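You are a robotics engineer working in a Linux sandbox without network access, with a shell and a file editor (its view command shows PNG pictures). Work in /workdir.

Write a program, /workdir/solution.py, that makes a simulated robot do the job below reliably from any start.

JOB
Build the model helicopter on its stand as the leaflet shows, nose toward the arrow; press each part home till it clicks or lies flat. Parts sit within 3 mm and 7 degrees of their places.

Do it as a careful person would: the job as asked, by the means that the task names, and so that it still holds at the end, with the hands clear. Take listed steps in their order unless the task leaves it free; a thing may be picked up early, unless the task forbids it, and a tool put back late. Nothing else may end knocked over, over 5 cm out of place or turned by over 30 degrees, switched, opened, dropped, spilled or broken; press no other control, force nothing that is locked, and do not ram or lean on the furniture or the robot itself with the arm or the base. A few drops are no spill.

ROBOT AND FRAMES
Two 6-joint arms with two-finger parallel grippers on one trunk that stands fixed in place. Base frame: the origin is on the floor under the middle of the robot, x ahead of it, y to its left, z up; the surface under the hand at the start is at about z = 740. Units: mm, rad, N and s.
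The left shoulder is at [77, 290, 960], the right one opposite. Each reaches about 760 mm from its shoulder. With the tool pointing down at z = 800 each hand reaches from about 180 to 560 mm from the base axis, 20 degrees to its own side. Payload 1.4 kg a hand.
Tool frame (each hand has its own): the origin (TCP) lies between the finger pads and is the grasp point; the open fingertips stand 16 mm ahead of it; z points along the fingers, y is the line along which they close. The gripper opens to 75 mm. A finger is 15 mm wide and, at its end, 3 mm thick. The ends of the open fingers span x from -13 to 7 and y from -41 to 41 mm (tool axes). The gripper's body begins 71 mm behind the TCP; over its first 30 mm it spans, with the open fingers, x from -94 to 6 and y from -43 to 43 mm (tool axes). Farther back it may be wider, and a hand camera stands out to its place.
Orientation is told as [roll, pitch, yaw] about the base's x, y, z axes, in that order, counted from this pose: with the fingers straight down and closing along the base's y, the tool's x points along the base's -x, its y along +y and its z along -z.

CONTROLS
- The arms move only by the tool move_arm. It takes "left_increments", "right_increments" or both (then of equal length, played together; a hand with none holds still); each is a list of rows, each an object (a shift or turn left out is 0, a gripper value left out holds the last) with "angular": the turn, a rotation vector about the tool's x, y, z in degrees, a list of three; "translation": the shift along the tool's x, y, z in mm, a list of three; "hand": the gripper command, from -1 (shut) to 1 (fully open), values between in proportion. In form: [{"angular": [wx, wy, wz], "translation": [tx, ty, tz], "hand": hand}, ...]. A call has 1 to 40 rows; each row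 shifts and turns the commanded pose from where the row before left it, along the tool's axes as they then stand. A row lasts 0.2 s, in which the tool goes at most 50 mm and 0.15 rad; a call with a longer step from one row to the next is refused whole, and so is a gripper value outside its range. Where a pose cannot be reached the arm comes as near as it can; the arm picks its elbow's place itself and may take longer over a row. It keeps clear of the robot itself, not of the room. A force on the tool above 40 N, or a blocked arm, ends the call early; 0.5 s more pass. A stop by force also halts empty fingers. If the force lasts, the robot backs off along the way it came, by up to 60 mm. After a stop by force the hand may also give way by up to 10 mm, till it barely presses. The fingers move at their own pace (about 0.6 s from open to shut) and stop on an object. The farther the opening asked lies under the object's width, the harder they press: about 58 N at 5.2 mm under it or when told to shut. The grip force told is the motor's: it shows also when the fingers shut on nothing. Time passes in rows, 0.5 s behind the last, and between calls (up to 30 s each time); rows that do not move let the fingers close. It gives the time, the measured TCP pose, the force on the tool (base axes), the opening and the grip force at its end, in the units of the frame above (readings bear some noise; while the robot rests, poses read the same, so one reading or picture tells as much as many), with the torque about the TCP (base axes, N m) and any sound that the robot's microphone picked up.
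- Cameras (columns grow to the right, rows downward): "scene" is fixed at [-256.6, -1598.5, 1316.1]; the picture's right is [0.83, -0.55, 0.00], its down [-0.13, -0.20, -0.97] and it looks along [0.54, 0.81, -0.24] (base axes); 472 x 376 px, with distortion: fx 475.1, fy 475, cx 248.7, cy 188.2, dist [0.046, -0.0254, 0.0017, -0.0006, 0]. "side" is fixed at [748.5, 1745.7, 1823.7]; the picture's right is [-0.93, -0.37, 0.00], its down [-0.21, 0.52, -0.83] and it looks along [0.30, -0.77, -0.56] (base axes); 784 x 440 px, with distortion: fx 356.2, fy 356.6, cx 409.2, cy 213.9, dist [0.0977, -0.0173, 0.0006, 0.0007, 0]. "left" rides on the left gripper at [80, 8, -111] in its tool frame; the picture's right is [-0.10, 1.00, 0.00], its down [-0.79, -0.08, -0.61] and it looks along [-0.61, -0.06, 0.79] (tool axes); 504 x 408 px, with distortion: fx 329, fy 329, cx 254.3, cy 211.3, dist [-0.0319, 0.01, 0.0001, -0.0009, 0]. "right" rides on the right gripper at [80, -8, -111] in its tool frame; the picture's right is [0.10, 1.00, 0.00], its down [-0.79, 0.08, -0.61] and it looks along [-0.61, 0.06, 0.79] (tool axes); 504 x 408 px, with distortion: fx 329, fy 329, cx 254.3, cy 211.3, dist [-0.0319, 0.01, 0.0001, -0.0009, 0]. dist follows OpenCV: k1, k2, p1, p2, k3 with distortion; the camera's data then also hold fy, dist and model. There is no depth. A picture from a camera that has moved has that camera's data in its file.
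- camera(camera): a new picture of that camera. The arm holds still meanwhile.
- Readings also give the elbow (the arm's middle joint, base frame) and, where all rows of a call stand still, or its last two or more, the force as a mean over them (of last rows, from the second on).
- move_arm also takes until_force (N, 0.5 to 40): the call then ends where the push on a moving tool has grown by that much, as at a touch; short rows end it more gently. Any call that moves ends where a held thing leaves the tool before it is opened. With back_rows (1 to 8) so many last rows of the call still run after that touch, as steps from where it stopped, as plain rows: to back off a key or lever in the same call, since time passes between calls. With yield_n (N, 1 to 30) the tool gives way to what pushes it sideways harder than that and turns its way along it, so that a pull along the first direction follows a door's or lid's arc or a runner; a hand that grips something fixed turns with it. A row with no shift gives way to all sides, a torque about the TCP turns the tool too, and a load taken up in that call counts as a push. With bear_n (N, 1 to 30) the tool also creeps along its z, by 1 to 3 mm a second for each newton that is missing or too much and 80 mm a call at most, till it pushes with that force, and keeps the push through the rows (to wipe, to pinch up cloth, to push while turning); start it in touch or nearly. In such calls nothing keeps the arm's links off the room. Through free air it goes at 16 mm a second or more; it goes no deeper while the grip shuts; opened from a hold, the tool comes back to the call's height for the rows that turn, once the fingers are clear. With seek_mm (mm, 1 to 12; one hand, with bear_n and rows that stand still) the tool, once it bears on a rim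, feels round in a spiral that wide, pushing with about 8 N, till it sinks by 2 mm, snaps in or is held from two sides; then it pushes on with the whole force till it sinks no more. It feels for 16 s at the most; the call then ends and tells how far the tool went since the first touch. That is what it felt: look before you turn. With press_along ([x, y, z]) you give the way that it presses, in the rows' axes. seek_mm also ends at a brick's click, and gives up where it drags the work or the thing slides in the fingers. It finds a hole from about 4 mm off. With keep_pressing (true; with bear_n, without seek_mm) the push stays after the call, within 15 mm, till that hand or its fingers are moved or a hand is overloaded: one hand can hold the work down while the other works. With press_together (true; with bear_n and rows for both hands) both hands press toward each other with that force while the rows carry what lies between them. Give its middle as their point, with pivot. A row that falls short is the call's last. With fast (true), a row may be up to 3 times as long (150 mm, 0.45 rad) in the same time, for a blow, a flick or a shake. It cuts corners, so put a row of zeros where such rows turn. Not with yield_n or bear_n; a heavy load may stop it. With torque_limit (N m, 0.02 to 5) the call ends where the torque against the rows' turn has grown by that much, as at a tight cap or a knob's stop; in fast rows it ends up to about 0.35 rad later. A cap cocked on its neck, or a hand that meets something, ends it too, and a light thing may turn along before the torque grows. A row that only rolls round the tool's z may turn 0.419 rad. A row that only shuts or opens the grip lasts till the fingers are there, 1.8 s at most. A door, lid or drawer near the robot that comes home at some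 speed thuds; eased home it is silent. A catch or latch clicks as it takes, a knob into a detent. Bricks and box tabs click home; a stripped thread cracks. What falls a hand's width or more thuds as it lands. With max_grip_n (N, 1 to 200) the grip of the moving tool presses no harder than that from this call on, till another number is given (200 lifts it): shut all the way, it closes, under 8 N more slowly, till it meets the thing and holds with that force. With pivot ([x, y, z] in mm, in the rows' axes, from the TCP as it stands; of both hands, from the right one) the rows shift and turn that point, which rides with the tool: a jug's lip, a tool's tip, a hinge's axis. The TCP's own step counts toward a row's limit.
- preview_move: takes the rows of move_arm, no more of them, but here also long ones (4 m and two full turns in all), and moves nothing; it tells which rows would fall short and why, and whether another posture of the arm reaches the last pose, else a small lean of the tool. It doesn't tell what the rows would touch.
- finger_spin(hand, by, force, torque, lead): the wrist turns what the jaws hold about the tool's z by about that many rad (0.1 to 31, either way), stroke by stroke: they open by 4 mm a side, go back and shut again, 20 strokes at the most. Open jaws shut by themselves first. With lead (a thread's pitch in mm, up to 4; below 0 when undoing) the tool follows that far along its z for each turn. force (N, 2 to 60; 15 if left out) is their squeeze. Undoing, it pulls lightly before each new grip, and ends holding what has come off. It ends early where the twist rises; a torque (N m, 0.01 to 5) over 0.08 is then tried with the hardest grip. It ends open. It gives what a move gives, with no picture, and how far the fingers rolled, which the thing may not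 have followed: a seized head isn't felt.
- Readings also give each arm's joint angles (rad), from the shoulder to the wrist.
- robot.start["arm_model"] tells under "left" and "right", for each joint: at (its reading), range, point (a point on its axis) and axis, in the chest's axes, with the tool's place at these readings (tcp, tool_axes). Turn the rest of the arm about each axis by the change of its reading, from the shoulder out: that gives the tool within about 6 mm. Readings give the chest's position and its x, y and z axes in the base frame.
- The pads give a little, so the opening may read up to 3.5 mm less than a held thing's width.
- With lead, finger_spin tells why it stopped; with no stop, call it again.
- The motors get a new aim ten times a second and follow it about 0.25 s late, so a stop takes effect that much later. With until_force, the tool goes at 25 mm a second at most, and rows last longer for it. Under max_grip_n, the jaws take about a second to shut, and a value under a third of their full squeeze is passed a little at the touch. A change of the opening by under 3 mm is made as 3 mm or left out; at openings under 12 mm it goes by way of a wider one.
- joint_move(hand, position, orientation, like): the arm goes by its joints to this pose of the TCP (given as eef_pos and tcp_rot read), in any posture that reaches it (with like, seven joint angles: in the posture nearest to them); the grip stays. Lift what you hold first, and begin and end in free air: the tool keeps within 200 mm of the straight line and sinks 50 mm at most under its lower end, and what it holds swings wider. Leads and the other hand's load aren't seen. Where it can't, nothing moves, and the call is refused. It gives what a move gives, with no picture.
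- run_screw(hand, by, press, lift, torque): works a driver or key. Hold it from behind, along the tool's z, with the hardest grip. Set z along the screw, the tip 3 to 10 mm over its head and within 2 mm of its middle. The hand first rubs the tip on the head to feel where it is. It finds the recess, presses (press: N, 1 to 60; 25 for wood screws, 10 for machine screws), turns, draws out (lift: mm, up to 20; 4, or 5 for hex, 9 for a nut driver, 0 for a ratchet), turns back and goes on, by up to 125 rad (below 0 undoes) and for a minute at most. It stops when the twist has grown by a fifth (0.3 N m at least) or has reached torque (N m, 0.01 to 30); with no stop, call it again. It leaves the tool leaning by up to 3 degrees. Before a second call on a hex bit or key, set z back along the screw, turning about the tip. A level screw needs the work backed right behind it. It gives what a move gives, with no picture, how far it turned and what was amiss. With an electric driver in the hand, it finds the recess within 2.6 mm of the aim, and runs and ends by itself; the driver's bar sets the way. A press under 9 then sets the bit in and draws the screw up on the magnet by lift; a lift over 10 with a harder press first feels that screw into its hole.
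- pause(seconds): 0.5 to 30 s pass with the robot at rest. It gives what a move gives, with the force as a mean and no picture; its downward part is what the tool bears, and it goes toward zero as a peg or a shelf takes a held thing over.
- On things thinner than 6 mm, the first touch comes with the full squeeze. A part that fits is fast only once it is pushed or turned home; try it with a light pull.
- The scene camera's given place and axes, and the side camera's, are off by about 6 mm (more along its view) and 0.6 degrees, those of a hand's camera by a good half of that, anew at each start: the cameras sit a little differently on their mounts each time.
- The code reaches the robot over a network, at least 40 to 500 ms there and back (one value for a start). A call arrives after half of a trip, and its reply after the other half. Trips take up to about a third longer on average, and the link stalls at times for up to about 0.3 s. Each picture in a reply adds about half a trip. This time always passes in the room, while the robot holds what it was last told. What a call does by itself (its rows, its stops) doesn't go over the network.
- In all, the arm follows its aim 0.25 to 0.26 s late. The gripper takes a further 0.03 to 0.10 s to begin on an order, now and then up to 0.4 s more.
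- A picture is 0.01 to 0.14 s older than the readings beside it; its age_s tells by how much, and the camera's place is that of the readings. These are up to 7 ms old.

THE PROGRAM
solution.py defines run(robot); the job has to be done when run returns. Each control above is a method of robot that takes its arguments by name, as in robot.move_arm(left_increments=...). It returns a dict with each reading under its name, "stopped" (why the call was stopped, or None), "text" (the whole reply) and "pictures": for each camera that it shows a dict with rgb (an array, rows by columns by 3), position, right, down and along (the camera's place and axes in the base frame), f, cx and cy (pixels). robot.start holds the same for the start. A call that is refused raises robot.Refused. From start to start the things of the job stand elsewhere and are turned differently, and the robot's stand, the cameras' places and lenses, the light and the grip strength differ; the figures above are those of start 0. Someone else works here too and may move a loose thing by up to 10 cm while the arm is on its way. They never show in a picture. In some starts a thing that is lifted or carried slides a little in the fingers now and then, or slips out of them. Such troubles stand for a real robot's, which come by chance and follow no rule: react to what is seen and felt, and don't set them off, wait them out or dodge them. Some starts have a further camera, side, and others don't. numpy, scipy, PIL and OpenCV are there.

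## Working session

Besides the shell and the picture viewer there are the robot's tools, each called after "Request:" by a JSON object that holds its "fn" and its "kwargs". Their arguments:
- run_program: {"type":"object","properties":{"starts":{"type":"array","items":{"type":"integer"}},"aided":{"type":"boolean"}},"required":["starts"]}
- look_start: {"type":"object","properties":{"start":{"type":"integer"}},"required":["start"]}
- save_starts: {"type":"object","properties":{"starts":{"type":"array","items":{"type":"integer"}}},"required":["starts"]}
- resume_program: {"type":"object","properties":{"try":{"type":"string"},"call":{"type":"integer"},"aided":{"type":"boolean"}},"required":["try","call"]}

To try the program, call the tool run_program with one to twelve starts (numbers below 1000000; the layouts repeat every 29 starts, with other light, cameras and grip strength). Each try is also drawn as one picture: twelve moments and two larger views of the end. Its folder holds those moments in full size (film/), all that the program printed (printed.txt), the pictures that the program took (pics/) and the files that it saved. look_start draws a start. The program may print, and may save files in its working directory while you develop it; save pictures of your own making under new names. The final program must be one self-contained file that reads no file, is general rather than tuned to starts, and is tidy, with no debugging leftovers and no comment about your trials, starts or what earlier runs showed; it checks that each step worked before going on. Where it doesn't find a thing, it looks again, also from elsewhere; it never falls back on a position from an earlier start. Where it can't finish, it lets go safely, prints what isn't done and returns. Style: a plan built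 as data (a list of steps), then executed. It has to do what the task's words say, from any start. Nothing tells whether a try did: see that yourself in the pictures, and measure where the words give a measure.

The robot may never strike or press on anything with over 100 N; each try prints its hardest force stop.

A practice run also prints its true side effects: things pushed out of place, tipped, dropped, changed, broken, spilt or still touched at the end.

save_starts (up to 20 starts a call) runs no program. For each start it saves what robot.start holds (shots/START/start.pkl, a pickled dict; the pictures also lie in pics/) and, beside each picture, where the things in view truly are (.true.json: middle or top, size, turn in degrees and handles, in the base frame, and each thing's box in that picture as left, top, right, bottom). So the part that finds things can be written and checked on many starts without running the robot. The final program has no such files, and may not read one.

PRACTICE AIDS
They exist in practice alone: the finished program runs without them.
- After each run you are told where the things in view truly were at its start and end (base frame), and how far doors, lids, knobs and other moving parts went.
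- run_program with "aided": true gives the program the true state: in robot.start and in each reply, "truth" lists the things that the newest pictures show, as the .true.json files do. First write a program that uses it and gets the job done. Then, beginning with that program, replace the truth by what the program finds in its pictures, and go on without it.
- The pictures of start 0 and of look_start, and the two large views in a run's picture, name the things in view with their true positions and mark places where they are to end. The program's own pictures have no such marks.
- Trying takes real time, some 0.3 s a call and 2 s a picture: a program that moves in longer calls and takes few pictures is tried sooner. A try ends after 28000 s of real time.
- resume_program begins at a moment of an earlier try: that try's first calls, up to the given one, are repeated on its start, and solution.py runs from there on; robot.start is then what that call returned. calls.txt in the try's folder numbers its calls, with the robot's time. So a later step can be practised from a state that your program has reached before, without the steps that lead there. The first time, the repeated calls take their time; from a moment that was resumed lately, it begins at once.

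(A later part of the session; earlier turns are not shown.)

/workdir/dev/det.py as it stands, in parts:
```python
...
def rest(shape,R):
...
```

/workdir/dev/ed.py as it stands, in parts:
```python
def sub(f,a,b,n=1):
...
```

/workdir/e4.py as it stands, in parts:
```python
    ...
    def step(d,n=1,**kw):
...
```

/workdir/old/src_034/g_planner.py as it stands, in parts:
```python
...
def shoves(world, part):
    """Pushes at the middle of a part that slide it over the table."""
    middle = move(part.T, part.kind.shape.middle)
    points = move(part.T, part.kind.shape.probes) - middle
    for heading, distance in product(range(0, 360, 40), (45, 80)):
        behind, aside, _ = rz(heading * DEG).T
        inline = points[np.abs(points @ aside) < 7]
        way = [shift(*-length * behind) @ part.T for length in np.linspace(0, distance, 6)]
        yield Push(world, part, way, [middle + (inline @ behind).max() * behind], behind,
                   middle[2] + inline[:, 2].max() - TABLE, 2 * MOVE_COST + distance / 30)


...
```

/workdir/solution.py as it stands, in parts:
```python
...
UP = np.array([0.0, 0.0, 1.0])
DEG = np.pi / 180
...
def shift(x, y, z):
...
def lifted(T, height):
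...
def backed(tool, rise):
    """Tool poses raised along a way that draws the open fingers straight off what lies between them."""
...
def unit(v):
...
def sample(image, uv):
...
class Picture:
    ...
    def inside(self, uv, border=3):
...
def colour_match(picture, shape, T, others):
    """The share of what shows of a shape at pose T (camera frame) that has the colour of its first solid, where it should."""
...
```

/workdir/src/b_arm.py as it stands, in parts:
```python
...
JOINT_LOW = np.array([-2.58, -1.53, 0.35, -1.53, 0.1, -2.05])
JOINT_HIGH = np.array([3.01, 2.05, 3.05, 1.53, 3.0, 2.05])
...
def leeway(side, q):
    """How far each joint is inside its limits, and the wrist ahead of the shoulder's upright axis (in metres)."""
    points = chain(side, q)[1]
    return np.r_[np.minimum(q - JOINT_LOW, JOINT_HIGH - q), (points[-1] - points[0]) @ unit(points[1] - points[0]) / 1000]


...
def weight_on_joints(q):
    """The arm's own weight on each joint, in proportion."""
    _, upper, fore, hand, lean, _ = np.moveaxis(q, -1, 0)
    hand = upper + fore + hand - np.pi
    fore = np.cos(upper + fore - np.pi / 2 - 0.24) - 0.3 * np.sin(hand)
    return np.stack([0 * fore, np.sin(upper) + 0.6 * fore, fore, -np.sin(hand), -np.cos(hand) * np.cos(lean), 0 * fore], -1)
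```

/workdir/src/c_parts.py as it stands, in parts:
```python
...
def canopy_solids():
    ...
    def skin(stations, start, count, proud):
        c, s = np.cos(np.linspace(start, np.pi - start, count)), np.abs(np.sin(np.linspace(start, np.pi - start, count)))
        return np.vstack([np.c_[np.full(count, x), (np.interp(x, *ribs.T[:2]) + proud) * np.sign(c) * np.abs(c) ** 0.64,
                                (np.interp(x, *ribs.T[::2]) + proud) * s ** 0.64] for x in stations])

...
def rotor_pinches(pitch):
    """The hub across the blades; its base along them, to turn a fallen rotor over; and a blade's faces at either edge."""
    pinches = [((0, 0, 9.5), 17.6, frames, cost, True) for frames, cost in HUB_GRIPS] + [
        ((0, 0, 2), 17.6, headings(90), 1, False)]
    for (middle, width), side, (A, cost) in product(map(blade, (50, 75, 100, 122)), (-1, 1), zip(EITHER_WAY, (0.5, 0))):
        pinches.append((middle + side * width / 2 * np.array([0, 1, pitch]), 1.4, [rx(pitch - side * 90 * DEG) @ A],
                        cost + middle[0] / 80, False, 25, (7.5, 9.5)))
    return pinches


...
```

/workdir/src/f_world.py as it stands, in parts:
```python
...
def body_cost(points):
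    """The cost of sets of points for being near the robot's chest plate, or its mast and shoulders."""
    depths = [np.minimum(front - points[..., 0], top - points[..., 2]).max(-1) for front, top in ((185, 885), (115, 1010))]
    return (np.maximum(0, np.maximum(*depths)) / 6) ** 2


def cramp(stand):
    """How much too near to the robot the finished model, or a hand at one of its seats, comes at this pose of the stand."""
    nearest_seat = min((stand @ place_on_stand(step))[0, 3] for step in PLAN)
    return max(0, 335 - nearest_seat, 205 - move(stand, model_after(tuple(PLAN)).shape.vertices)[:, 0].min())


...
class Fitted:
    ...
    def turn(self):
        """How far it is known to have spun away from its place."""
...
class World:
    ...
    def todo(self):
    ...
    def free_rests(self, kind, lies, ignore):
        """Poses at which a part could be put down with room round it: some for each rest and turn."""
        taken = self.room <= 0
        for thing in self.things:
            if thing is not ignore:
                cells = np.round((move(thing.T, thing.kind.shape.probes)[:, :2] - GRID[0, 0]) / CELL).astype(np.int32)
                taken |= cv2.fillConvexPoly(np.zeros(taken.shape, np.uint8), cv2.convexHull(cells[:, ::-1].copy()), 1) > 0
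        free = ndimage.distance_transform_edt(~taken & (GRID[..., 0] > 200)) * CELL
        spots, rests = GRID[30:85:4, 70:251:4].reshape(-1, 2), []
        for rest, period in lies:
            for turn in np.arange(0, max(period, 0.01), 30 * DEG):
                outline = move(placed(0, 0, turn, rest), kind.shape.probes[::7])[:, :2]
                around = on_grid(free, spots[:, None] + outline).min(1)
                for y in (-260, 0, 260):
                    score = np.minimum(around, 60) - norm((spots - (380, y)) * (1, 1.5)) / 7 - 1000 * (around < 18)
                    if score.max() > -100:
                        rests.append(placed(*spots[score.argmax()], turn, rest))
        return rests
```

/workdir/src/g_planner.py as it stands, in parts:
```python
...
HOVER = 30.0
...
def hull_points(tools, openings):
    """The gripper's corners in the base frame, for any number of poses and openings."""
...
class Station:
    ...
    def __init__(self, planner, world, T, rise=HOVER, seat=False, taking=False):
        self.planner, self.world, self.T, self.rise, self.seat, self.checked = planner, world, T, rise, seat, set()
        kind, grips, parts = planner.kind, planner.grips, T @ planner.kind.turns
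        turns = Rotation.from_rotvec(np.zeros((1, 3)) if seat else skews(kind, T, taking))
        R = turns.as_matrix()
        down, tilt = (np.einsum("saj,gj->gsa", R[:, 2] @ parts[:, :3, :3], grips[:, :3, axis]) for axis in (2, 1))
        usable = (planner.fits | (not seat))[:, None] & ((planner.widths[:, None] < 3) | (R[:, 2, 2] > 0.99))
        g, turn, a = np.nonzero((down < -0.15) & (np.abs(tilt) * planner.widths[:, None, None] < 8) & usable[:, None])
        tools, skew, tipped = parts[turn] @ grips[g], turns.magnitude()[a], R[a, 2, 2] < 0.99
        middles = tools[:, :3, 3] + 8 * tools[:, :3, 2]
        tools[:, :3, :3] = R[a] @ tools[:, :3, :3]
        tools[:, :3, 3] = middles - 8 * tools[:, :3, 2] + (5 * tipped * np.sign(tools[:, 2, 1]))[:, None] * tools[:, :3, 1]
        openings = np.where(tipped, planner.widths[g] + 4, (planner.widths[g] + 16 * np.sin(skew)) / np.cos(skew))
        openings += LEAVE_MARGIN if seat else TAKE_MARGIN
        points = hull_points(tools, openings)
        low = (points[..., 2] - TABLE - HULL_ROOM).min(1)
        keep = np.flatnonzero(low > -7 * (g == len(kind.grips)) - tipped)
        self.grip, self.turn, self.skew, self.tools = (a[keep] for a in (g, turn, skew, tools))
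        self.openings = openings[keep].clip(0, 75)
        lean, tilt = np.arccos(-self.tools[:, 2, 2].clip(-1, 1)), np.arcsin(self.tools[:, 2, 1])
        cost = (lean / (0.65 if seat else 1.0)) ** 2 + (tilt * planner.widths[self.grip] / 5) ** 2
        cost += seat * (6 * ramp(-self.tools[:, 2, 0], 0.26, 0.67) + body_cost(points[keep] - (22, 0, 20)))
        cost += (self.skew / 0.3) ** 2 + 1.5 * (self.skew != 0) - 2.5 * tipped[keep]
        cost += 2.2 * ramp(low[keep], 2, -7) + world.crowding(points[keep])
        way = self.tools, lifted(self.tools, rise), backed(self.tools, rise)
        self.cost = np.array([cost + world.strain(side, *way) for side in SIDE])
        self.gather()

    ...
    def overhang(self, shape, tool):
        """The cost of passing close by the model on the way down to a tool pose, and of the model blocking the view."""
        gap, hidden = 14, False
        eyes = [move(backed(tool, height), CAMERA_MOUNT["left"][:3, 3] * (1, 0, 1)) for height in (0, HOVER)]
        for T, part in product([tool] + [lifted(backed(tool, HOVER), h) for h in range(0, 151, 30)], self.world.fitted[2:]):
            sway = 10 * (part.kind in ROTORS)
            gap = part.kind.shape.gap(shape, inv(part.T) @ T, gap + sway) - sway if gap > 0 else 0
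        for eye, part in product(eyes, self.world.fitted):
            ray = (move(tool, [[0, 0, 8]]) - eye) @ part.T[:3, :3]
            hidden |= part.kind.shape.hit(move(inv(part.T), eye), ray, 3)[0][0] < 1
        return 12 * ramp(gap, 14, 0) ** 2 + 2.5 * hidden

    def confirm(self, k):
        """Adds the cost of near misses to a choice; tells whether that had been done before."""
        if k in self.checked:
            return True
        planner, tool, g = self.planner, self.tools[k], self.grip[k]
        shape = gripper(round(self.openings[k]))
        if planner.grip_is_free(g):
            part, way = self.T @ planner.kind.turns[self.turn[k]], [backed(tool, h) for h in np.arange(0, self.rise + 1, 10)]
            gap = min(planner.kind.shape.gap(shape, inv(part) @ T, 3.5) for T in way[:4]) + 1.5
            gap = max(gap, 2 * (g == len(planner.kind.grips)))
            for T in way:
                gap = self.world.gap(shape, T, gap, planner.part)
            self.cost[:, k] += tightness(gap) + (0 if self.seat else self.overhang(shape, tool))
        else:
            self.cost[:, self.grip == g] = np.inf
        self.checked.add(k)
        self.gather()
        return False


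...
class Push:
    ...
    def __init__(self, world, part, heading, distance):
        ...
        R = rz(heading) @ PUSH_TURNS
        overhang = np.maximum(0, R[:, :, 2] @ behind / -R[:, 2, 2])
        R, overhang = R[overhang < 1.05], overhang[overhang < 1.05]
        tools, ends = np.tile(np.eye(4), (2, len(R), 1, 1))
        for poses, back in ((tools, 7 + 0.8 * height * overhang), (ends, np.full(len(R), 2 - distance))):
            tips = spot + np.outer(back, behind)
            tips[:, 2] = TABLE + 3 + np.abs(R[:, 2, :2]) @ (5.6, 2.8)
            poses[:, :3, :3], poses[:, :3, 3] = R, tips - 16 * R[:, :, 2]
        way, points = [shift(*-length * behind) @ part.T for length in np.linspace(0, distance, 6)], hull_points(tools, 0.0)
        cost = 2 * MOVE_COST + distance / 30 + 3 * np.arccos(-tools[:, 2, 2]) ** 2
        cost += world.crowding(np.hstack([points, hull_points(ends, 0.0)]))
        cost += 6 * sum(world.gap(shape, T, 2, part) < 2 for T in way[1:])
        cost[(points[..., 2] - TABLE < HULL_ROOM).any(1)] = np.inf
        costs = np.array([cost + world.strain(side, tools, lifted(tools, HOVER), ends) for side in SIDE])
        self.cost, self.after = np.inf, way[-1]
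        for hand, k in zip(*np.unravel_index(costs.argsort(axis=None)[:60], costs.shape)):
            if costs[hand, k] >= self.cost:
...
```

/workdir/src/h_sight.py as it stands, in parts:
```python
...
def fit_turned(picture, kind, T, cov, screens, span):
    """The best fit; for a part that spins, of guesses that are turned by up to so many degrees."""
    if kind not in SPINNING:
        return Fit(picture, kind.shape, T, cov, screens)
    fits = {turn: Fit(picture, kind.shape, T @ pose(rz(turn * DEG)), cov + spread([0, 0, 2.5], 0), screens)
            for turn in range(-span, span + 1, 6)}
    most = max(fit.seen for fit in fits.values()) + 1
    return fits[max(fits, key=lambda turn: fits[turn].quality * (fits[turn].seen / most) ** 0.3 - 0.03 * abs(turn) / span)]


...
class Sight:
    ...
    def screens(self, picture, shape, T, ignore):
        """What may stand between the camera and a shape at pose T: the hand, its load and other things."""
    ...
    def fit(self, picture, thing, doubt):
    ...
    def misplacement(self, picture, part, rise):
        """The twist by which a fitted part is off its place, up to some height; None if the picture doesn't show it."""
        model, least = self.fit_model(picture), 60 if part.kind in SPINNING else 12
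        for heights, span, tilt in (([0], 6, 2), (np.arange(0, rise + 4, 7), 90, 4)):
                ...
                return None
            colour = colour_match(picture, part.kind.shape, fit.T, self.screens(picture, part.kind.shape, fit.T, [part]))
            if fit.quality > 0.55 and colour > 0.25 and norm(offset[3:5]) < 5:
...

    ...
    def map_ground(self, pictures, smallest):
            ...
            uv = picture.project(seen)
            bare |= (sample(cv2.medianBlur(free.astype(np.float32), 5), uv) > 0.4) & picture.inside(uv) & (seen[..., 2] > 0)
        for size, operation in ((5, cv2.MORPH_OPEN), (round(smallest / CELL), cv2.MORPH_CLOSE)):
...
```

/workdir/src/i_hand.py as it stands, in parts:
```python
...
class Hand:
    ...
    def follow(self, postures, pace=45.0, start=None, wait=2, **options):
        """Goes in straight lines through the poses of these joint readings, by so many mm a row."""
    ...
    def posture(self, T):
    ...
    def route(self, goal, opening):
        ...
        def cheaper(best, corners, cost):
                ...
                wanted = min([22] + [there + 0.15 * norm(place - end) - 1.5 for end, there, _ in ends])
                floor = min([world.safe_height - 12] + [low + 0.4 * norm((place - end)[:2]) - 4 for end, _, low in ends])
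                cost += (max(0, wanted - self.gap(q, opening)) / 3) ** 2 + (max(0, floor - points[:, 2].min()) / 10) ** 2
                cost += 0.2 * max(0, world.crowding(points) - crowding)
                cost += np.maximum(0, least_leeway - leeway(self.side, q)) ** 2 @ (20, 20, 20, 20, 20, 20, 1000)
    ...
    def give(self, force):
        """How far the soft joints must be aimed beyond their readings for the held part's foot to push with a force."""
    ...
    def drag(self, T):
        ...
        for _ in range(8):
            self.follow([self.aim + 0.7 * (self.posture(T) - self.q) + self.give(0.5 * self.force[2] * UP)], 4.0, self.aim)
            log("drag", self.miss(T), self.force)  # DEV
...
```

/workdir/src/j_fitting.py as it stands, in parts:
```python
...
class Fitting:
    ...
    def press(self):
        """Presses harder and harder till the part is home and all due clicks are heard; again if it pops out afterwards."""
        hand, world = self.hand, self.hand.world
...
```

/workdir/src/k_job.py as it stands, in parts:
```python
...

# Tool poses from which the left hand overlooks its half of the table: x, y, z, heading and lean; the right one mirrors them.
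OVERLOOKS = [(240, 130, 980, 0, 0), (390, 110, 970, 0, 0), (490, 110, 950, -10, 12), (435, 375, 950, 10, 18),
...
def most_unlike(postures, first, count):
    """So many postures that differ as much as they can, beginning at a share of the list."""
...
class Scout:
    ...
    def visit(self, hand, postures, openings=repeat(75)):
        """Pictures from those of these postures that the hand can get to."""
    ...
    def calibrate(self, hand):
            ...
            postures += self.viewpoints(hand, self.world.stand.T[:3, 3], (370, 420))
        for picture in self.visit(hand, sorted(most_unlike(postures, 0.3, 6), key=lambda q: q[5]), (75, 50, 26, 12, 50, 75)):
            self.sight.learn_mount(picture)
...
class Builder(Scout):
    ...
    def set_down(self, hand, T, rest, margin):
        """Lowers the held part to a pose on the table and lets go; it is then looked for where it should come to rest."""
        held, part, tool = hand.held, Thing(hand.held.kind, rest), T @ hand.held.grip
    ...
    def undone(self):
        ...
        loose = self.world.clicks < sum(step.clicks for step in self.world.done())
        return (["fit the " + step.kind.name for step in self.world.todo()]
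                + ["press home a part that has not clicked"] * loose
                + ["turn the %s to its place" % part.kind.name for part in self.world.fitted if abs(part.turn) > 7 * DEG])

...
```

```bash
cd /workdir && sed -n 26,31p src/h_sight.py && python - <<'E'
import sys; sys.path.insert(0,'dev')
from ed import *
sub('b_arm.py','''    return np.r_[np.minimum(q - JOINT_LOW, JOINT_HIGH - q), (points[-1] - points[0]) @ unit(points[1] - points[0]) / 1000]''','''    ahead = (points[-1] - points[0]) @ unit(points[1] - points[0])
    return np.r_[np.minimum(q - JOINT_LOW, JOINT_HIGH - q), ahead / 1000]''')
sub('b_arm.py','''    return np.stack([0 * fore, np.sin(upper) + 0.6 * fore, fore, -np.sin(hand), -np.cos(hand) * np.cos(lean), 0 * fore], -1)''','''    none = np.zeros_like(fore)
    return np.stack([none, np.sin(upper) + 0.6 * fore, fore, -np.sin(hand), -np.cos(hand) * np.cos(lean), none], -1)''')
sub('c_parts.py','''        c, s = np.cos(np.linspace(start, np.pi - start, count)), np.abs(np.sin(np.linspace(start, np.pi - start, count)))''','''        angles = np.linspace(start, np.pi - start, count)
        c, s = np.cos(angles), np.abs(np.sin(angles))''')
sub('c_parts.py','''"""The hub across the blades; its base along them, to turn a fallen rotor over; and a blade's faces at either edge."""''','''"""The hub across the blades; its base along them, to turn a fallen rotor over; a blade's faces at either edge."""''')
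sub('f_world.py','''.max(-1) for front, top''','''.max(-1)
              for front, top''')
sub('f_world.py','''"""How much too near to the robot the finished model, or a hand at one of its seats, comes at this pose of the stand."""''','''"""How much too near to the robot the finished model, or a hand at a seat, comes at this pose of the stand."""''')
sub('f_world.py','''                taken |= cv2.fillConvexPoly(np.zeros(taken.shape, np.uint8), cv2.convexHull(cells[:, ::-1].copy()), 1) > 0''','''                hull = cv2.convexHull(cells[:, ::-1].copy())
                taken |= cv2.fillConvexPoly(np.zeros(taken.shape, np.uint8), hull, 1) > 0''')
sub('g_planner.py','''middles - 8 * tools[:, :3, 2] + (5 * tipped''','''middles - 8 * tools[:, :3, 2]
        tools[:, :3, 3] += (5 * tipped''')
sub('g_planner.py','''        for T, part in product([tool] + [lifted(backed(tool, HOVER), h) for h in range(0, 151, 30)], self.world.fitted[2:]):''','''        way = [tool] + [lifted(backed(tool, HOVER), h) for h in range(0, 151, 30)]
        for T, part in product(way, self.world.fitted[2:]):''')
sub('g_planner.py','''            part, way = self.T @ planner.kind.turns[self.turn[k]], [backed(tool, h) for h in np.arange(0, self.rise + 1, 10)]''','''            part = self.T @ planner.kind.turns[self.turn[k]]
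            way = [backed(tool, h) for h in np.arange(0, self.rise + 1, 10)]''')
sub('g_planner.py','''        way, points = [shift(*-length * behind) @ part.T for length in np.linspace(0, distance, 6)], hull_points(tools, 0.0)''','''        way = [shift(*-length * behind) @ part.T for length in np.linspace(0, distance, 6)]
        points = hull_points(tools, 0.0)''')
sub('h_sight.py','''    return fits[max(fits, key=lambda turn: fits[turn].quality * (fits[turn].seen / most) ** 0.3 - 0.03 * abs(turn) / span)]''','''    merits = {turn: fit.quality * (fit.seen / most) ** 0.3 - 0.03 * abs(turn) / span for turn, fit in fits.items()}
    return fits[max(merits, key=merits.get)]''')
sub('h_sight.py','''            colour = colour_match(picture, part.kind.shape, fit.T, self.screens(picture, part.kind.shape, fit.T, [part]))''','''            screens = self.screens(picture, part.kind.shape, fit.T, [part])
            colour = colour_match(picture, part.kind.shape, fit.T, screens)''')
sub('h_sight.py','''            bare |= (sample(cv2.medianBlur(free.astype(np.float32), 5), uv) > 0.4) & picture.inside(uv) & (seen[..., 2] > 0)''','''            in_view = picture.inside(uv) & (seen[..., 2] > 0)
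            bare |= in_view & (sample(cv2.medianBlur(free.astype(np.float32), 5), uv) > 0.4)''')
sub('i_hand.py','''                floor = min([world.safe_height - 12] + [low''','''                floor = min([world.safe_height - 12]
                            + [low''')
sub('i_hand.py',''' / 3) ** 2 + (max(0, floor''',''' / 3) ** 2
                cost += (max(0, floor''')
sub('i_hand.py','''            self.follow([self.aim + 0.7 * (self.posture(T) - self.q) + self.give(0.5 * self.force[2] * UP)], 4.0, self.aim)''','''            pull = 0.7 * (self.posture(T) - self.q) + self.give(0.5 * self.force[2] * UP)
            self.follow([self.aim + pull], 4.0, self.aim)''')
sub('j_fitting.py','''"""Presses harder and harder till the part is home and all due clicks are heard; again if it pops out afterwards."""''','''"""Presses ever harder till the part is home and all due clicks are heard; again if it then pops out."""''')
sub('k_job.py','''# Tool poses from which the left hand overlooks its half of the table: x, y, z, heading and lean; the right one mirrors them.''','''# Tool poses (x, y, z, heading, lean) from which the left hand overlooks its half of the table; the right mirrors them.''')
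sub('k_job.py','''        for picture in self.visit(hand, sorted(most_unlike(postures, 0.3, 6), key=lambda q: q[5]), (75, 50, 26, 12, 50, 75)):''','''        postures = sorted(most_unlike(postures, 0.3, 6), key=lambda q: q[5])
        for picture in self.visit(hand, postures, (75, 50, 26, 12, 50, 75)):''')
sub('k_job.py','''"""Lowers the held part to a pose on the table and lets go; it is then looked for where it should come to rest."""''','''"""Lowers the held part to a pose on the table and lets go; then looks for it where it should come to rest."""''')
sub('k_job.py','''        return (["fit the " + step.kind.name for step in self.world.todo()]
''','''        astray = [part for part in self.world.fitted if abs(part.turn) > 7 * DEG]
        return (["fit the " + step.kind.name for step in self.world.todo()]
''')
sub('k_job.py','''for part in self.world.fitted if abs(part.turn) > 7 * DEG])''','''for part in astray])''')
E
python build.py final; awk 'length>120' solution.py; python dev/lint.py | grep -v "unused local" | head; cat v/pt_a.txt v/pt_b.txt | cut -c1-230
```

```text
        return Fit(picture, kind.shape, T, cov, screens)
    fits = {turn: Fit(picture, kind.shape, T @ pose(rz(turn * DEG)), cov + spread([0, 0, 2.5], 0), screens)
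            for turn in range(-span, span + 1, 6)}
    most = max(fit.seen for fit in fits.values()) + 1
    return fits[max(fits, key=lambda turn: fits[turn].quality * (fits[turn].seen / most) ** 0.3 - 0.03 * abs(turn) / span)]

2446 lines
unused: ['run'] ['run'] []
longest 120 over 125: 0 over 130: 0
[]
0 47s lower 13(l+45 l+45 r-14 r-14); upper 18(r+40 r+40)
1 13s [0:flyba 21 l+35 l+35 l-10 l-10]; space?; upper 15(r+45 r+45 l-14 l-14)
2 41s upper 17(r+60/t-59s23b r+60/t-59s24b r+14 r+14)
3 78s tail  18(r-35/t-34b r-57/t55b r+10 r+10); upper 17(r-59/t59s24b r-59/t59s24b r+10 r+10)
4 65s [0:flyba 29 r+35 r+35 r-19 r-19]; [7:upper 19 r+59/t-59s24b r+59/t-59s23b r+19 r+19]; lower 12(l+40 l+40 r-14 r-14)
24 44s [0:flyba 19 r-14 r-14 r-10 r-10]; lower 12(l+45 l+45 r+10 r+10); upper 17(r-59/t59s24b r-59/t59s24b r+10 r+10)
15 33s lower 13(l+45 l+45 r-14 r-14); upper 18(r-59/t59s24b r-59/t59s23b r+19 r+19)
16 39s [0:flyba 23 l+40 l+40 l+14 l+14]; upper 16(r-59/t59s24b r-59/t59s23b r-14 r-14)
17 76s [0:flyba 16 r+14 r+14 r-14 r-14]; lower 15(l+59/t59s24b l+59/t59s23b l-4 l-4); upper 17(r-59/t-59s24b r-52/t-52s31b l+10 l+10)
18 42s [0:space 19 r+29 r+29 r+14 r+14]; [0:flyba inf r+29 r+29 r-14 r-14]; tail  21(r+39/t34b r+39/t34b r-44/t-44b r+45/t45b r+10 r+10); upper 13(r+45 r+45 r+14 r+14)
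19 92s [0:flyba 17 r+0 r+0 r-19 r-19]; [7:tail  17 r-44/t34b r-57/t-55b r+10 r+10]; lower 18(l-59/t-59s24b l-59/t-59s24b r-14 r-14); upper 20(r-59/t59s24b r-59/t59s24b r+19 r+19)
```

```bash
cd /workdir && for i in $(seq 56); do pgrep -f plantest.py >/dev/null || break; sleep 10; done; tail -n +6 v/pt_a.txt | cut -c1-260; tail -n +7 v/pt_b.txt | cut -c1-260
```

```text
5 139s [0:flyba 17 r+0 r+0 r-14 r-14]; [1:motor 27 r+40s33 r+40 l+40 l-50]; lower 17(l-52/t52s31b l-59/t59s23b r+14 r+14); upper 19(r+45/t-45s38b r+59/t-59s24b r-10 r-10)
6 50s [0:lower 18 l+59/t59s24b l+59/t59s24b l+14 l+14]; upper 16(r+60/t-59s24b r+60/t-59s23b l-4 l-4)
7 19s [0:flyba 26 l+35 l+35 l-14 l-14]
8 22s [0:flyba 22 r-19 r-19 r-19 r-19]; motor 17(r+40s18 r+40 l+45 l-45); lower 13(l+45 l+45 r-19 r-19)
9 32s [0:upper 16 r+45 r+45 r+14 r+14]; lower 13(l+45 l+45 r-14 r-14)
10 68s [0:space 18 l+0 l+0 r+14 r+14]; lower 12(l+45 l+45 r-10 r-10); upper 16(r-59/t59s23b r-59/t59s24b r+14 r+14)
11 115s [0:tail  25 r+44/t-44b r-45/t45b r+19 r+19]; upper 16(r+59/t-59s23b r+52/t-52s31b l+4 l+4)
12 117s lower 16(l+61/t59s24b l+61/t59s24b l+14 l+14); upper 18(r-59/t59s24b r-59/t59s23b l-10 l-10); flyba 22(r+50 r+50 l-14 l-14)
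13 48s [0:flyba 18 r-14 r-14 r+0 r+0]; space 14(r-10 r-10)
14 48s lower 12(r+40 r+40 r+10 r+10); upper 17(r+62/t59s24b r+62/t59s24b r-14 r-14)
20 38s lower 16(l-59/t59s24b l-59/t59s23b l+0 l+0); upper 13(r+45 r+45 r-14 r-14)
21 57s [0:flyba 18 r-14 r-14 r+14 r+14]; lower 12(l+45 l+45 r+14 r+14); upper 17(r-59/t59s24b r-59/t59s24b r+14 r+14)
22 30s [0:flyba 15 r-29 r-29 l+10 l+10]; lower 15(l-59/t59s23b l-59/t59s23b r+14 r+14)
23 54s main  18(r+57/t56 r+24 l+50 l-54); tail  20(r+41/t-34b r+41/t-34b r-44/t44b r+45/t-45b r+10 r+10); lower 12(l+40 l+40 r-14 r-14); upper 18(r+60/t-59s24b r+60/t-59s24b r+19 r+19); flyba 14(r-35 r-35)
25 14s [0:flyba 20 r+25 r+25 r+14 r+14]; upper 12(r+45 r+45 r+14 r+14)
26 57s [0:flyba 22 r-25 r-25 r+10 r+10]; [2:tail  18 r+37/t34b r+55/t-55b l+10 l+10]; upper 17(r+54/t52s31b r+61/t59s24b r+10 r+10)
27 48s lower 16(l+61/t59s24b l+61/t59s24b l-10 l-10); upper 15(r-59/t59s24b r-59/t59s23b r+4 r+4)
28 67s [0:flyba inf l+40 l+40 l-25 l-25]; [1:lower 19 l+59/t59s24b l+59/t59s24b l+19 l+19]; canop 15(l+45s33 l+45 l+0 l+0); tail  16(l+44/t-44b l+46/t45b l+25 l+25); upper 19(r+60/t-59s24b r+53/t-52s31b l-14 l-14)
```

```bash
cd /workdir && cp -r src old/src_047 && python build.py
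```

```text
2558 lines
```

Request:
{"fn": "run_program", "kwargs": {"starts": [121,122,127,128,133,135,138,139,140,144]}}

```text
start 121: the program ran to its end; ended at 2760 s after 1210 calls; force stops 0; side effects: none; picture: runs/047_start121/film.png
truly, at the start (base frame, mm): building stand middle [512.0, -97.0, 749.0], turned 105.0 degrees; flight battery middle [659.0, 330.0, 749.0], turned -68.0 degrees; swashplate middle [627.0, -9.0, 746.0], turned -63.0 degrees; lower rotor middle [677.0, 75.0, 747.0], turned -90.0 degrees; rotor spacer middle [393.0, -183.0, 749.0], turned -115.0 degrees; upper rotor middle [717.0, -217.0, 747.0], turned -84.0 degrees; landing gear middle [368.0, 144.0, 757.0], turned -105.0 degrees; helicopter frame middle [566.0, 188.0, 758.0], turned -76.0 degrees; motor middle [621.0, -111.0, 749.0], turned -63.0 degrees; motor middle [509.0, -264.0, 749.0], turned -87.0 degrees; main shaft middle [301.0, -251.0, 756.0], turned -131.0 degrees; receiver middle [626.0, -253.0, 749.0], turned -2.0 degrees; tail boom middle [529.0, -378.0, 765.0], turned -58.0 degrees; canopy middle [408.0, 286.0, 761.0], turned -43.0 degrees; flybar middle [365.0, -75.0, 749.0], turned 111.0 degrees; shaft block middle [622.0, -330.0, 755.0], turned -90.0 degrees
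truly, at the end (base frame, mm): building stand middle [512.0, -97.0, 749.0], turned 105.0 degrees; flight battery middle [531.0, -168.0, 797.0], turned 104.0 degrees; swashplate middle [512.0, -97.0, 838.0], turned -156.0 degrees; lower rotor middle [512.0, -97.0, 851.0], turned 164.0 degrees; rotor spacer middle [512.0, -97.0, 867.0], turned -47.0 degrees; upper rotor middle [512.0, -97.0, 883.0], turned -102.0 degrees; landing gear middle [512.0, -97.0, 769.0], turned -75.0 degrees; helicopter frame middle [513.0, -102.0, 798.0], turned 105.0 degrees; motor middle [504.0, -69.0, 806.0], turned 90.0 degrees; motor middle [519.0, -125.0, 806.0], turned -87.0 degrees; main shaft middle [512.0, -97.0, 846.0], turned -150.0 degrees; receiver middle [496.0, -39.0, 797.0], turned 105.0 degrees; tail boom middle [475.0, 44.0, 813.0], turned 104.0 degrees; canopy middle [535.0, -186.0, 810.0], turned 105.0 degrees; flybar middle [512.0, -97.0, 900.0], turned -75.0 degrees
The helicopter is built.
280 MB, cpu 326, time 2760, calls 1210, pictures 212

start 122: the program ran to its end; ended at 1728 s after 955 calls; force stops 0; side effects: none; picture: runs/047_start122/film.png
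truly, at the start (base frame, mm): building stand middle [515.0, 154.0, 749.0], turned -90.0 degrees; flight battery middle [430.0, 456.0, 749.0], turned -149.0 degrees; swashplate middle [547.0, -185.0, 746.0], turned -60.0 degrees; lower rotor middle [677.0, 225.0, 747.0], turned -90.0 degrees; rotor spacer middle [566.0, -75.0, 749.0], turned 32.0 degrees; upper rotor middle [700.0, -105.0, 747.0], turned -95.0 degrees; landing gear middle [324.0, 326.0, 757.0], turned 116.0 degrees; helicopter frame middle [614.0, 242.0, 758.0], turned -89.0 degrees; motor middle [370.0, -151.0, 749.0], turned 32.0 degrees; motor middle [320.0, -70.0, 749.0], turned 90.0 degrees; main shaft middle [473.0, -171.0, 756.0], turned -147.0 degrees; receiver middle [581.0, -263.0, 749.0], turned -54.0 degrees; tail boom middle [450.0, -316.0, 757.0], turned 171.0 degrees; canopy middle [326.0, 154.0, 761.0], turned 23.0 degrees; flybar middle [326.0, 25.0, 749.0], turned -53.0 degrees; dust cover middle [315.0, -650.0, 779.0], turned -90.0 degrees
truly, at the end (base frame, mm): building stand middle [514.0, 154.0, 749.0], turned -90.0 degrees; flight battery middle [514.0, 227.0, 797.0], turned 89.0 degrees; swashplate middle [515.0, 154.0, 838.0], turned 30.0 degrees; lower rotor middle [515.0, 154.0, 851.0], turned 150.0 degrees; rotor spacer middle [515.0, 154.0, 867.0], turned -115.0 degrees; upper rotor middle [515.0, 154.0, 883.0], turned 64.0 degrees; landing gear middle [514.0, 154.0, 769.0], turned 90.0 degrees; helicopter frame middle [515.0, 159.0, 798.0], turned -90.0 degrees; motor middle [514.0, 125.0, 806.0], turned -57.0 degrees; motor middle [515.0, 183.0, 806.0], turned 85.0 degrees; main shaft middle [514.0, 154.0, 846.0], turned 136.0 degrees; receiver middle [514.0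, 94.0, 797.0], turned -91.0 degrees; tail boom middle [514.0, 8.0, 813.0], turned -90.0 degrees; canopy middle [515.0, 245.0, 810.0], turned -90.0 degrees; flybar middle [514.0, 154.0, 900.0], turned 90.0 degrees; dust cover middle [315.0, -650.0, 779.0], turned -90.0 degrees
The helicopter is built.
238 MB, cpu 209, time 1728, calls 955, pictures 156

start 127: the program ran to its end; ended at 1770 s after 1003 calls; force stops 0; side effects: none; picture: runs/047_start127/film.png
truly, at the start (base frame, mm): building stand middle [336.0, -1.0, 749.0], turned 162.0 degrees; flight battery middle [274.0, 200.0, 749.0], turned -106.0 degrees; swashplate middle [297.0, -209.0, 746.0], turned 68.0 degrees; lower rotor middle [618.0, 142.0, 747.0], turned -90.0 degrees; rotor spacer middle [549.0, -422.0, 749.0], turned 28.0 degrees; upper rotor middle [664.0, -140.0, 747.0], turned -77.0 degrees; landing gear middle [433.0, 211.0, 757.0], turned 48.0 degrees; helicopter frame middle [550.0, 203.0, 758.0], turned -84.0 degrees; motor middle [479.0, -136.0, 749.0], turned 38.0 degrees; motor middle [474.0, -338.0, 749.0], turned -92.0 degrees; main shaft middle [529.0, -184.0, 756.0], turned 86.0 degrees; receiver middle [295.0, -278.0, 749.0], turned 158.0 degrees; tail boom middle [505.0, -5.0, 757.0], turned 96.0 degrees; canopy middle [465.0, 416.0, 761.0], turned -33.0 degrees; flybar middle [571.0, -71.0, 749.0], turned -92.0 degrees; dust cover middle [265.0, -750.0, 779.0], turned -90.0 degrees
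truly, at the end (base frame, mm): building stand middle [368.0, 1.0, 749.0], turned 144.0 degrees; flight battery middle [426.0, -43.0, 798.0], turned 143.0 degrees; swashplate middle [368.0, 1.0, 838.0], turned 31.0 degrees; lower rotor middle [368.0, 1.0, 851.0], turned 23.0 degrees; upper rotor middle [368.0, 1.0, 883.0], turned -62.0 degrees; landing gear middle [368.0, 1.0, 769.0], turned -36.0 degrees; helicopter frame middle [372.0, -2.0, 798.0], turned 144.0 degrees; motor middle [345.0, 18.0, 806.0], turned 10.0 degrees; motor middle [391.0, -16.0, 806.0], turned -82.0 degrees; main shaft middle [368.0, 1.0, 846.0], turned -7.0 degrees; receiver middle [320.0, 36.0, 797.0], turned 144.0 degrees; tail boom middle [250.0, 86.0, 813.0], turned 144.0 degrees; canopy middle [442.0, -54.0, 810.0], turned 143.0 degrees; flybar middle [368.0, 1.0, 900.0], turned 144.0 degrees; dust cover middle [265.0, -750.0, 779.0], turned -90.0 degrees
The helicopter is built.
372 MB, cpu 278, time 1770, calls 1003, pictures 161

start 128: the program ran to its end; ended at 1785 s after 913 calls; force stops 0; side effects: none; picture: runs/047_start128/film.png
truly, at the start (base frame, mm): building stand middle [525.0, 140.0, 749.0], turned -90.0 degrees; flight battery middle [587.0, 557.0, 749.0], turned -29.0 degrees; swashplate middle [412.0, 213.0, 746.0], turned -156.0 degrees; lower rotor middle [677.0, 275.0, 747.0], turned -90.0 degrees; rotor spacer middle [443.0, -3.0, 749.0], turned 132.0 degrees; upper rotor middle [706.0, -52.0, 747.0], turned -89.0 degrees; landing gear middle [418.0, 451.0, 757.0], turned 10.0 degrees; helicopter frame middle [604.0, 362.0, 758.0], turned -80.0 degrees; motor middle [459.0, -95.0, 749.0], turned -78.0 degrees; motor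 middle [511.0, -270.0, 749.0], turned 17.0 degrees; main shaft middle [393.0, 79.0, 756.0], turned -2.0 degrees; receiver middle [419.0, -191.0, 749.0], turned -68.0 degrees; tail boom middle [550.0, -119.0, 765.0], turned -83.0 degrees; canopy middle [458.0, 342.0, 761.0], turned -92.0 degrees; flybar middle [620.0, 40.0, 749.0], turned -105.0 degrees; dust cover middle [315.0, -600.0, 779.0], turned -90.0 degrees
truly, at the end (base frame, mm): building stand middle [524.0, 140.0, 749.0], turned -91.0 degrees; flight battery middle [526.0, 214.0, 798.0], turned 89.0 degrees; swashplate middle [524.0, 140.0, 838.0], turned -171.0 degrees; lower rotor middle [525.0, 140.0, 851.0], turned -30.0 degrees; rotor spacer middle [524.0, 140.0, 867.0], turned 125.0 degrees; upper rotor middle [524.0, 140.0, 883.0], turned -117.0 degrees; landing gear middle [524.0, 140.0, 769.0], turned -90.0 degrees; helicopter frame middle [524.0, 145.0, 798.0], turned -91.0 degrees; motor middle [525.0, 169.0, 806.0], turned -65.0 degrees; motor middle [524.0, 111.0, 806.0], turned -151.0 degrees; main shaft middle [524.0, 140.0, 846.0], turned 58.0 degrees; receiver middle [523.0, 80.0, 797.0], turned 88.0 degrees; tail boom middle [522.0, -5.0, 813.0], turned -91.0 degrees; canopy middle [526.0, 232.0, 810.0], turned -92.0 degrees; flybar middle [524.0, 140.0, 900.0], turned -92.0 degrees; dust cover middle [315.0, -600.0, 779.0], turned -90.0 degrees
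The helicopter is built.
253 MB, cpu 304, time 1785, calls 913, pictures 157

start 133: the program ran to its end; ended at 1551 s after 856 calls; force stops 0; side effects: none; picture: runs/047_start133/film.png
truly, at the start (base frame, mm): building stand middle [421.0, 35.0, 749.0], turned 165.0 degrees; flight battery middle [374.0, 276.0, 749.0], turned -162.0 degrees; swashplate middle [638.0, -78.0, 746.0], turned 169.0 degrees; lower rotor middle [677.0, 125.0, 747.0], turned -90.0 degrees; rotor spacer middle [409.0, -233.0, 749.0], turned 71.0 degrees; upper rotor middle [715.0, -198.0, 747.0], turned -98.0 degrees; landing gear middle [493.0, 216.0, 757.0], turned 24.0 degrees; helicopter frame middle [608.0, 222.0, 758.0], turned -91.0 degrees; motor middle [634.0, 0.0, 749.0], turned 98.0 degrees; motor middle [436.0, -168.0, 749.0], turned 131.0 degrees; main shaft middle [435.0, -329.0, 756.0], turned -142.0 degrees; receiver middle [506.0, -384.0, 749.0], turned 168.0 degrees; tail boom middle [536.0, -271.0, 765.0], turned -87.0 degrees; canopy middle [418.0, 426.0, 761.0], turned -73.0 degrees; flybar middle [540.0, -120.0, 749.0], turned -37.0 degrees; dust cover middle [315.0, -750.0, 779.0], turned -90.0 degrees
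truly, at the end (base frame, mm): building stand middle [420.0, 35.0, 749.0], turned 165.0 degrees; flight battery middle [490.0, 15.0, 797.0], turned 164.0 degrees; swashplate middle [421.0, 35.0, 838.0], turned 88.0 degrees; lower rotor middle [421.0, 35.0, 851.0], turned -135.0 degrees; rotor spacer middle [421.0, 35.0, 867.0], turned 110.0 degrees; upper rotor middle [421.0, 35.0, 883.0], turned -40.0 degrees; landing gear middle [421.0, 35.0, 769.0], turned -15.0 degrees; helicopter frame middle [425.0, 34.0, 798.0], turned 164.0 degrees; motor middle [393.0, 43.0, 806.0], turned 75.0 degrees; motor middle [448.0, 27.0, 806.0], turned 75.0 degrees; main shaft middle [421.0, 35.0, 846.0], turned -88.0 degrees; receiver middle [363.0, 51.0, 797.0], turned 165.0 degrees; tail boom middle [280.0, 74.0, 813.0], turned 165.0 degrees; canopy middle [509.0, 10.0, 810.0], turned 164.0 degrees; flybar middle [421.0, 35.0, 900.0], turned 164.0 degrees; dust cover middle [315.0, -750.0, 779.0], turned -90.0 degrees
The helicopter is built.
254 MB, cpu 235, time 1551, calls 856, pictures 135

start 135: the program ran to its end; ended at 1765 s after 897 calls; force stops 0; side effects: none; picture: runs/047_start135/film.png
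truly, at the start (base frame, mm): building stand middle [525.0, -60.0, 749.0], turned -90.0 degrees; flight battery middle [570.0, 317.0, 749.0], turned -120.0 degrees; swashplate middle [415.0, 58.0, 746.0], turned 56.0 degrees; lower rotor middle [677.0, 75.0, 747.0], turned -90.0 degrees; rotor spacer middle [408.0, -250.0, 749.0], turned 147.0 degrees; upper rotor middle [685.0, -246.0, 747.0], turned -87.0 degrees; landing gear middle [319.0, 103.0, 757.0], turned 52.0 degrees; helicopter frame middle [615.0, 135.0, 758.0], turned -90.0 degrees; motor middle [364.0, -181.0, 749.0], turned 65.0 degrees; motor middle [413.0, -301.0, 749.0], turned -45.0 degrees; main shaft middle [545.0, -258.0, 756.0], turned 22.0 degrees; receiver middle [623.0, -124.0, 749.0], turned 81.0 degrees; tail boom middle [494.0, -410.0, 757.0], turned -63.0 degrees; canopy middle [345.0, 319.0, 761.0], turned -125.0 degrees; flybar middle [451.0, -47.0, 749.0], turned 91.0 degrees; shaft block middle [622.0, -330.0, 755.0], turned -90.0 degrees
truly, at the end (base frame, mm): building stand middle [525.0, -60.0, 749.0], turned -90.0 degrees; flight battery middle [526.0, 13.0, 798.0], turned 89.0 degrees; swashplate middle [525.0, -60.0, 838.0], turned 173.0 degrees; lower rotor middle [525.0, -60.0, 851.0], turned -32.0 degrees; rotor spacer middle [525.0, -60.0, 867.0], turned -29.0 degrees; upper rotor middle [525.0, -60.0, 883.0], turned 64.0 degrees; landing gear middle [525.0, -60.0, 769.0], turned 90.0 degrees; helicopter frame middle [525.0, -55.0, 798.0], turned -91.0 degrees; motor middle [526.0, -31.0, 806.0], turned -152.0 degrees; motor middle [524.0, -89.0, 806.0], turned -105.0 degrees; main shaft middle [525.0, -60.0, 846.0], turned -180.0 degrees; receiver middle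 [524.0, -120.0, 797.0], turned -91.0 degrees; tail boom middle [521.0, -206.0, 813.0], turned -92.0 degrees; canopy middle [527.0, 31.0, 810.0], turned -91.0 degrees; flybar middle [525.0, -60.0, 900.0], turned -91.0 degrees; dust cover middle [315.0, -800.0, 779.0], turned -90.0 degrees
The helicopter is built.
264 MB, cpu 215, time 1765, calls 897, pictures 146

start 138: the program ran to its end; ended at 1652 s after 747 calls; force stops 0; side effects: none; picture: runs/047_start138/film.png
truly, at the start (base frame, mm): building stand middle [395.0, 27.0, 749.0], turned 8.0 degrees; flight battery middle [637.0, 401.0, 749.0], turned -162.0 degrees; lower rotor middle [676.0, 129.0, 747.0], turned -94.0 degrees; rotor spacer middle [463.0, -96.0, 749.0], turned -85.0 degrees; upper rotor middle [678.0, -215.0, 747.0], turned 179.0 degrees; landing gear middle [413.0, 191.0, 757.0], turned -172.0 degrees; helicopter frame middle [608.0, 207.0, 758.0], turned -90.0 degrees; motor middle [341.0, -228.0, 749.0], turned -1.0 degrees; motor middle [432.0, -291.0, 749.0], turned 176.0 degrees; main shaft middle [513.0, -322.0, 756.0], turned -138.0 degrees; receiver middle [421.0, -225.0, 749.0], turned -109.0 degrees; tail boom middle [419.0, -145.0, 757.0], turned 1.0 degrees; canopy middle [517.0, 363.0, 761.0], turned 176.0 degrees; flybar middle [575.0, -85.0, 749.0], turned 135.0 degrees; shaft block middle [622.0, -280.0, 755.0], turned -90.0 degrees
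truly, at the end (base frame, mm): building stand middle [424.0, 28.0, 749.0], turned 7.0 degrees; flight battery middle [352.0, 21.0, 797.0], turned -175.0 degrees; swashplate middle [638.0, -348.0, 746.0], turned -111.0 degrees; lower rotor middle [676.0, 129.0, 747.0], turned -94.0 degrees; upper rotor middle [678.0, -215.0, 747.0], turned 179.0 degrees; landing gear middle [424.0, 28.0, 769.0], turned -174.0 degrees; helicopter frame middle [419.0, 27.0, 798.0], turned 5.0 degrees; motor middle [453.0, 30.0, 806.0], turned -114.0 degrees; motor middle [395.0, 25.0, 806.0], turned 143.0 degrees; main shaft middle [424.0, 28.0, 846.0], turned -69.0 degrees; receiver middle [484.0, 33.0, 797.0], turned -175.0 degrees; tail boom middle [419.0, -145.0, 757.0], turned 1.0 degrees; canopy middle [323.0, 110.0, 755.0], turned 55.0 degrees; flybar middle [333.0, -392.0, 749.0], turned 30.0 degrees; dust cover middle [315.0, -750.0, 779.0], turned -90.0 degrees
Stopped: the canopy is nowhere to be seen
Not done: fit the canopy; fit the tail boom; fit the swashplate; fit the lower rotor; fit the spacer; fit the upper rotor; fit the flybar
295 MB, cpu 194, time 1652, calls 747, pictures 209

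start 139: the program ran to its end; ended at 1574 s after 829 calls; force stops 0; side effects: none; picture: runs/047_start139/film.png
truly, at the start (base frame, mm): building stand middle [475.0, -10.0, 749.0], turned -90.0 degrees; flight battery middle [351.0, 182.0, 749.0], turned -22.0 degrees; swashplate middle [266.0, -30.0, 746.0], turned 20.0 degrees; lower rotor middle [627.0, 125.0, 747.0], turned -90.0 degrees; rotor spacer middle [374.0, -128.0, 749.0], turned -127.0 degrees; upper rotor middle [655.0, -203.0, 747.0], turned -81.0 degrees; landing gear middle [458.0, 184.0, 757.0], turned -69.0 degrees; helicopter frame middle [574.0, 178.0, 758.0], turned -90.0 degrees; motor middle [479.0, -311.0, 749.0], turned 130.0 degrees; motor middle [370.0, 79.0, 749.0], turned -82.0 degrees; main shaft middle [200.0, -306.0, 756.0], turned 158.0 degrees; receiver middle [419.0, -229.0, 749.0], turned -174.0 degrees; tail boom middle [509.0, -155.0, 760.0], turned -96.0 degrees; canopy middle [405.0, 305.0, 761.0], turned 8.0 degrees; flybar middle [584.0, -102.0, 749.0], turned -95.0 degrees; dust cover middle [265.0, -750.0, 779.0], turned -90.0 degrees
truly, at the end (base frame, mm): building stand middle [475.0, -10.0, 749.0], turned -90.0 degrees; flight battery middle [476.0, 64.0, 797.0], turned -91.0 degrees; swashplate middle [475.0, -10.0, 838.0], turned -136.0 degrees; lower rotor middle [475.0, -9.0, 851.0], turned -31.0 degrees; rotor spacer middle [475.0, -10.0, 867.0], turned -119.0 degrees; upper rotor middle [475.0, -10.0, 883.0], turned 64.0 degrees; landing gear middle [475.0, -10.0, 769.0], turned -90.0 degrees; helicopter frame middle [475.0, -5.0, 798.0], turned -91.0 degrees; motor middle [476.0, 19.0, 806.0], turned 150.0 degrees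; motor middle [474.0, -39.0, 806.0], turned -152.0 degrees; main shaft middle [475.0, -10.0, 846.0], turned 180.0 degrees; receiver middle [474.0, -70.0, 797.0], turned -92.0 degrees; tail boom middle [471.0, -155.0, 813.0], turned -92.0 degrees; canopy middle [477.0, 82.0, 810.0], turned -91.0 degrees; flybar middle [475.0, -10.0, 900.0], turned -91.0 degrees; dust cover middle [265.0, -750.0, 779.0], turned -90.0 degrees
The helicopter is built.
272 MB, cpu 172, time 1574, calls 829, pictures 144

start 140: the program ran to its end; ended at 1767 s after 871 calls; force stops 0; side effects: none; picture: runs/047_start140/film.png
truly, at the start (base frame, mm): building stand middle [452.0, -84.0, 749.0], turned -83.0 degrees; flight battery middle [607.0, 230.0, 749.0], turned -93.0 degrees; swashplate middle [313.0, -111.0, 746.0], turned 35.0 degrees; lower rotor middle [627.0, 25.0, 747.0], turned -90.0 degrees; rotor spacer middle [445.0, -457.0, 749.0], turned 14.0 degrees; upper rotor middle [653.0, -305.0, 747.0], turned -85.0 degrees; landing gear middle [379.0, 90.0, 757.0], turned -9.0 degrees; helicopter frame middle [565.0, 78.0, 758.0], turned -92.0 degrees; motor middle [523.0, -264.0, 749.0], turned 37.0 degrees; motor middle [581.0, -311.0, 749.0], turned 14.0 degrees; main shaft middle [326.0, -243.0, 756.0], turned 108.0 degrees; receiver middle [501.0, -440.0, 749.0], turned 5.0 degrees; tail boom middle [439.0, -352.0, 757.0], turned -6.0 degrees; canopy middle [359.0, 199.0, 761.0], turned 30.0 degrees; flybar middle [579.0, -135.0, 749.0], turned -82.0 degrees; shaft block middle [572.0, -380.0, 755.0], turned -90.0 degrees
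truly, at the end (base frame, mm): building stand middle [452.0, -84.0, 749.0], turned -83.0 degrees; flight battery middle [444.0, -11.0, 798.0], turned -84.0 degrees; swashplate middle [451.0, -85.0, 838.0], turned 12.0 degrees; lower rotor middle [452.0, -85.0, 851.0], turned 159.0 degrees; rotor spacer middle [452.0, -84.0, 867.0], turned 54.0 degrees; upper rotor middle [452.0, -84.0, 883.0], turned 72.0 degrees; landing gear middle [452.0, -84.0, 769.0], turned 97.0 degrees; helicopter frame middle [451.0, -79.0, 798.0], turned -84.0 degrees; motor middle [448.0, -56.0, 806.0], turned 52.0 degrees; motor middle [455.0, -113.0, 806.0], turned -98.0 degrees; main shaft middle [452.0, -84.0, 846.0], turned -113.0 degrees; receiver middle [458.0, -144.0, 797.0], turned -83.0 degrees; tail boom middle [468.0, -229.0, 813.0], turned -84.0 degrees; canopy middle [441.0, 7.0, 810.0], turned -83.0 degrees; flybar middle [452.0, -84.0, 900.0], turned -83.0 degrees; shaft block middle [572.0, -380.0, 755.0], turned -90.0 degrees
The helicopter is built.
291 MB, cpu 203, time 1767, calls 871, pictures 142

start 144: the program ran to its end; ended at 1892 s after 966 calls; force stops 0; side effects: none; picture: runs/047_start144/film.png
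truly, at the start (base frame, mm): building stand middle [541.0, 156.0, 749.0], turned -90.0 degrees; flight battery middle [495.0, 504.0, 749.0], turned 149.0 degrees; swashplate middle [437.0, -39.0, 746.0], turned -67.0 degrees; lower rotor middle [674.0, 260.0, 747.0], turned -91.0 degrees; rotor spacer middle [483.0, 21.0, 749.0], turned -87.0 degrees; upper rotor middle [710.0, -64.0, 747.0], turned -105.0 degrees; landing gear middle [353.0, 257.0, 757.0], turned -60.0 degrees; helicopter frame middle [408.0, 401.0, 758.0], turned -164.0 degrees; motor middle [418.0, 120.0, 749.0], turned -25.0 degrees; motor middle [518.0, -114.0, 749.0], turned 147.0 degrees; main shaft middle [517.0, -192.0, 756.0], turned 120.0 degrees; receiver middle [532.0, -66.0, 749.0], turned -92.0 degrees; tail boom middle [317.0, 68.0, 757.0], turned 132.0 degrees; canopy middle [597.0, 573.0, 761.0], turned 125.0 degrees; flybar middle [628.0, 92.0, 749.0], turned -87.0 degrees; dust cover middle [315.0, -600.0, 779.0], turned -90.0 degrees
truly, at the end (base frame, mm): building stand middle [541.0, 156.0, 749.0], turned -90.0 degrees; flight battery middle [541.0, 229.0, 797.0], turned -90.0 degrees; swashplate middle [541.0, 156.0, 838.0], turned -55.0 degrees; lower rotor middle [541.0, 156.0, 851.0], turned -30.0 degrees; rotor spacer middle [541.0, 157.0, 867.0], turned -86.0 degrees; upper rotor middle [541.0, 156.0, 883.0], turned -115.0 degrees; landing gear middle [541.0, 156.0, 769.0], turned 90.0 degrees; helicopter frame middle [541.0, 161.0, 798.0], turned -90.0 degrees; motor middle [541.0, 127.0, 806.0], turned -120.0 degrees; motor middle [541.0, 185.0, 806.0], turned 91.0 degrees; main shaft middle [541.0, 156.0, 846.0], turned 44.0 degrees; receiver middle [541.0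, 96.0, 797.0], turned 90.0 degrees; tail boom middle [542.0, 11.0, 813.0], turned -89.0 degrees; canopy middle [541.0, 248.0, 810.0], turned -90.0 degrees; flybar middle [541.0, 156.0, 900.0], turned -90.0 degrees; dust cover middle [315.0, -600.0, 779.0], turned -90.0 degrees
The helicopter is built.
381 MB, cpu 213, time 1892, calls 966, pictures 160
```

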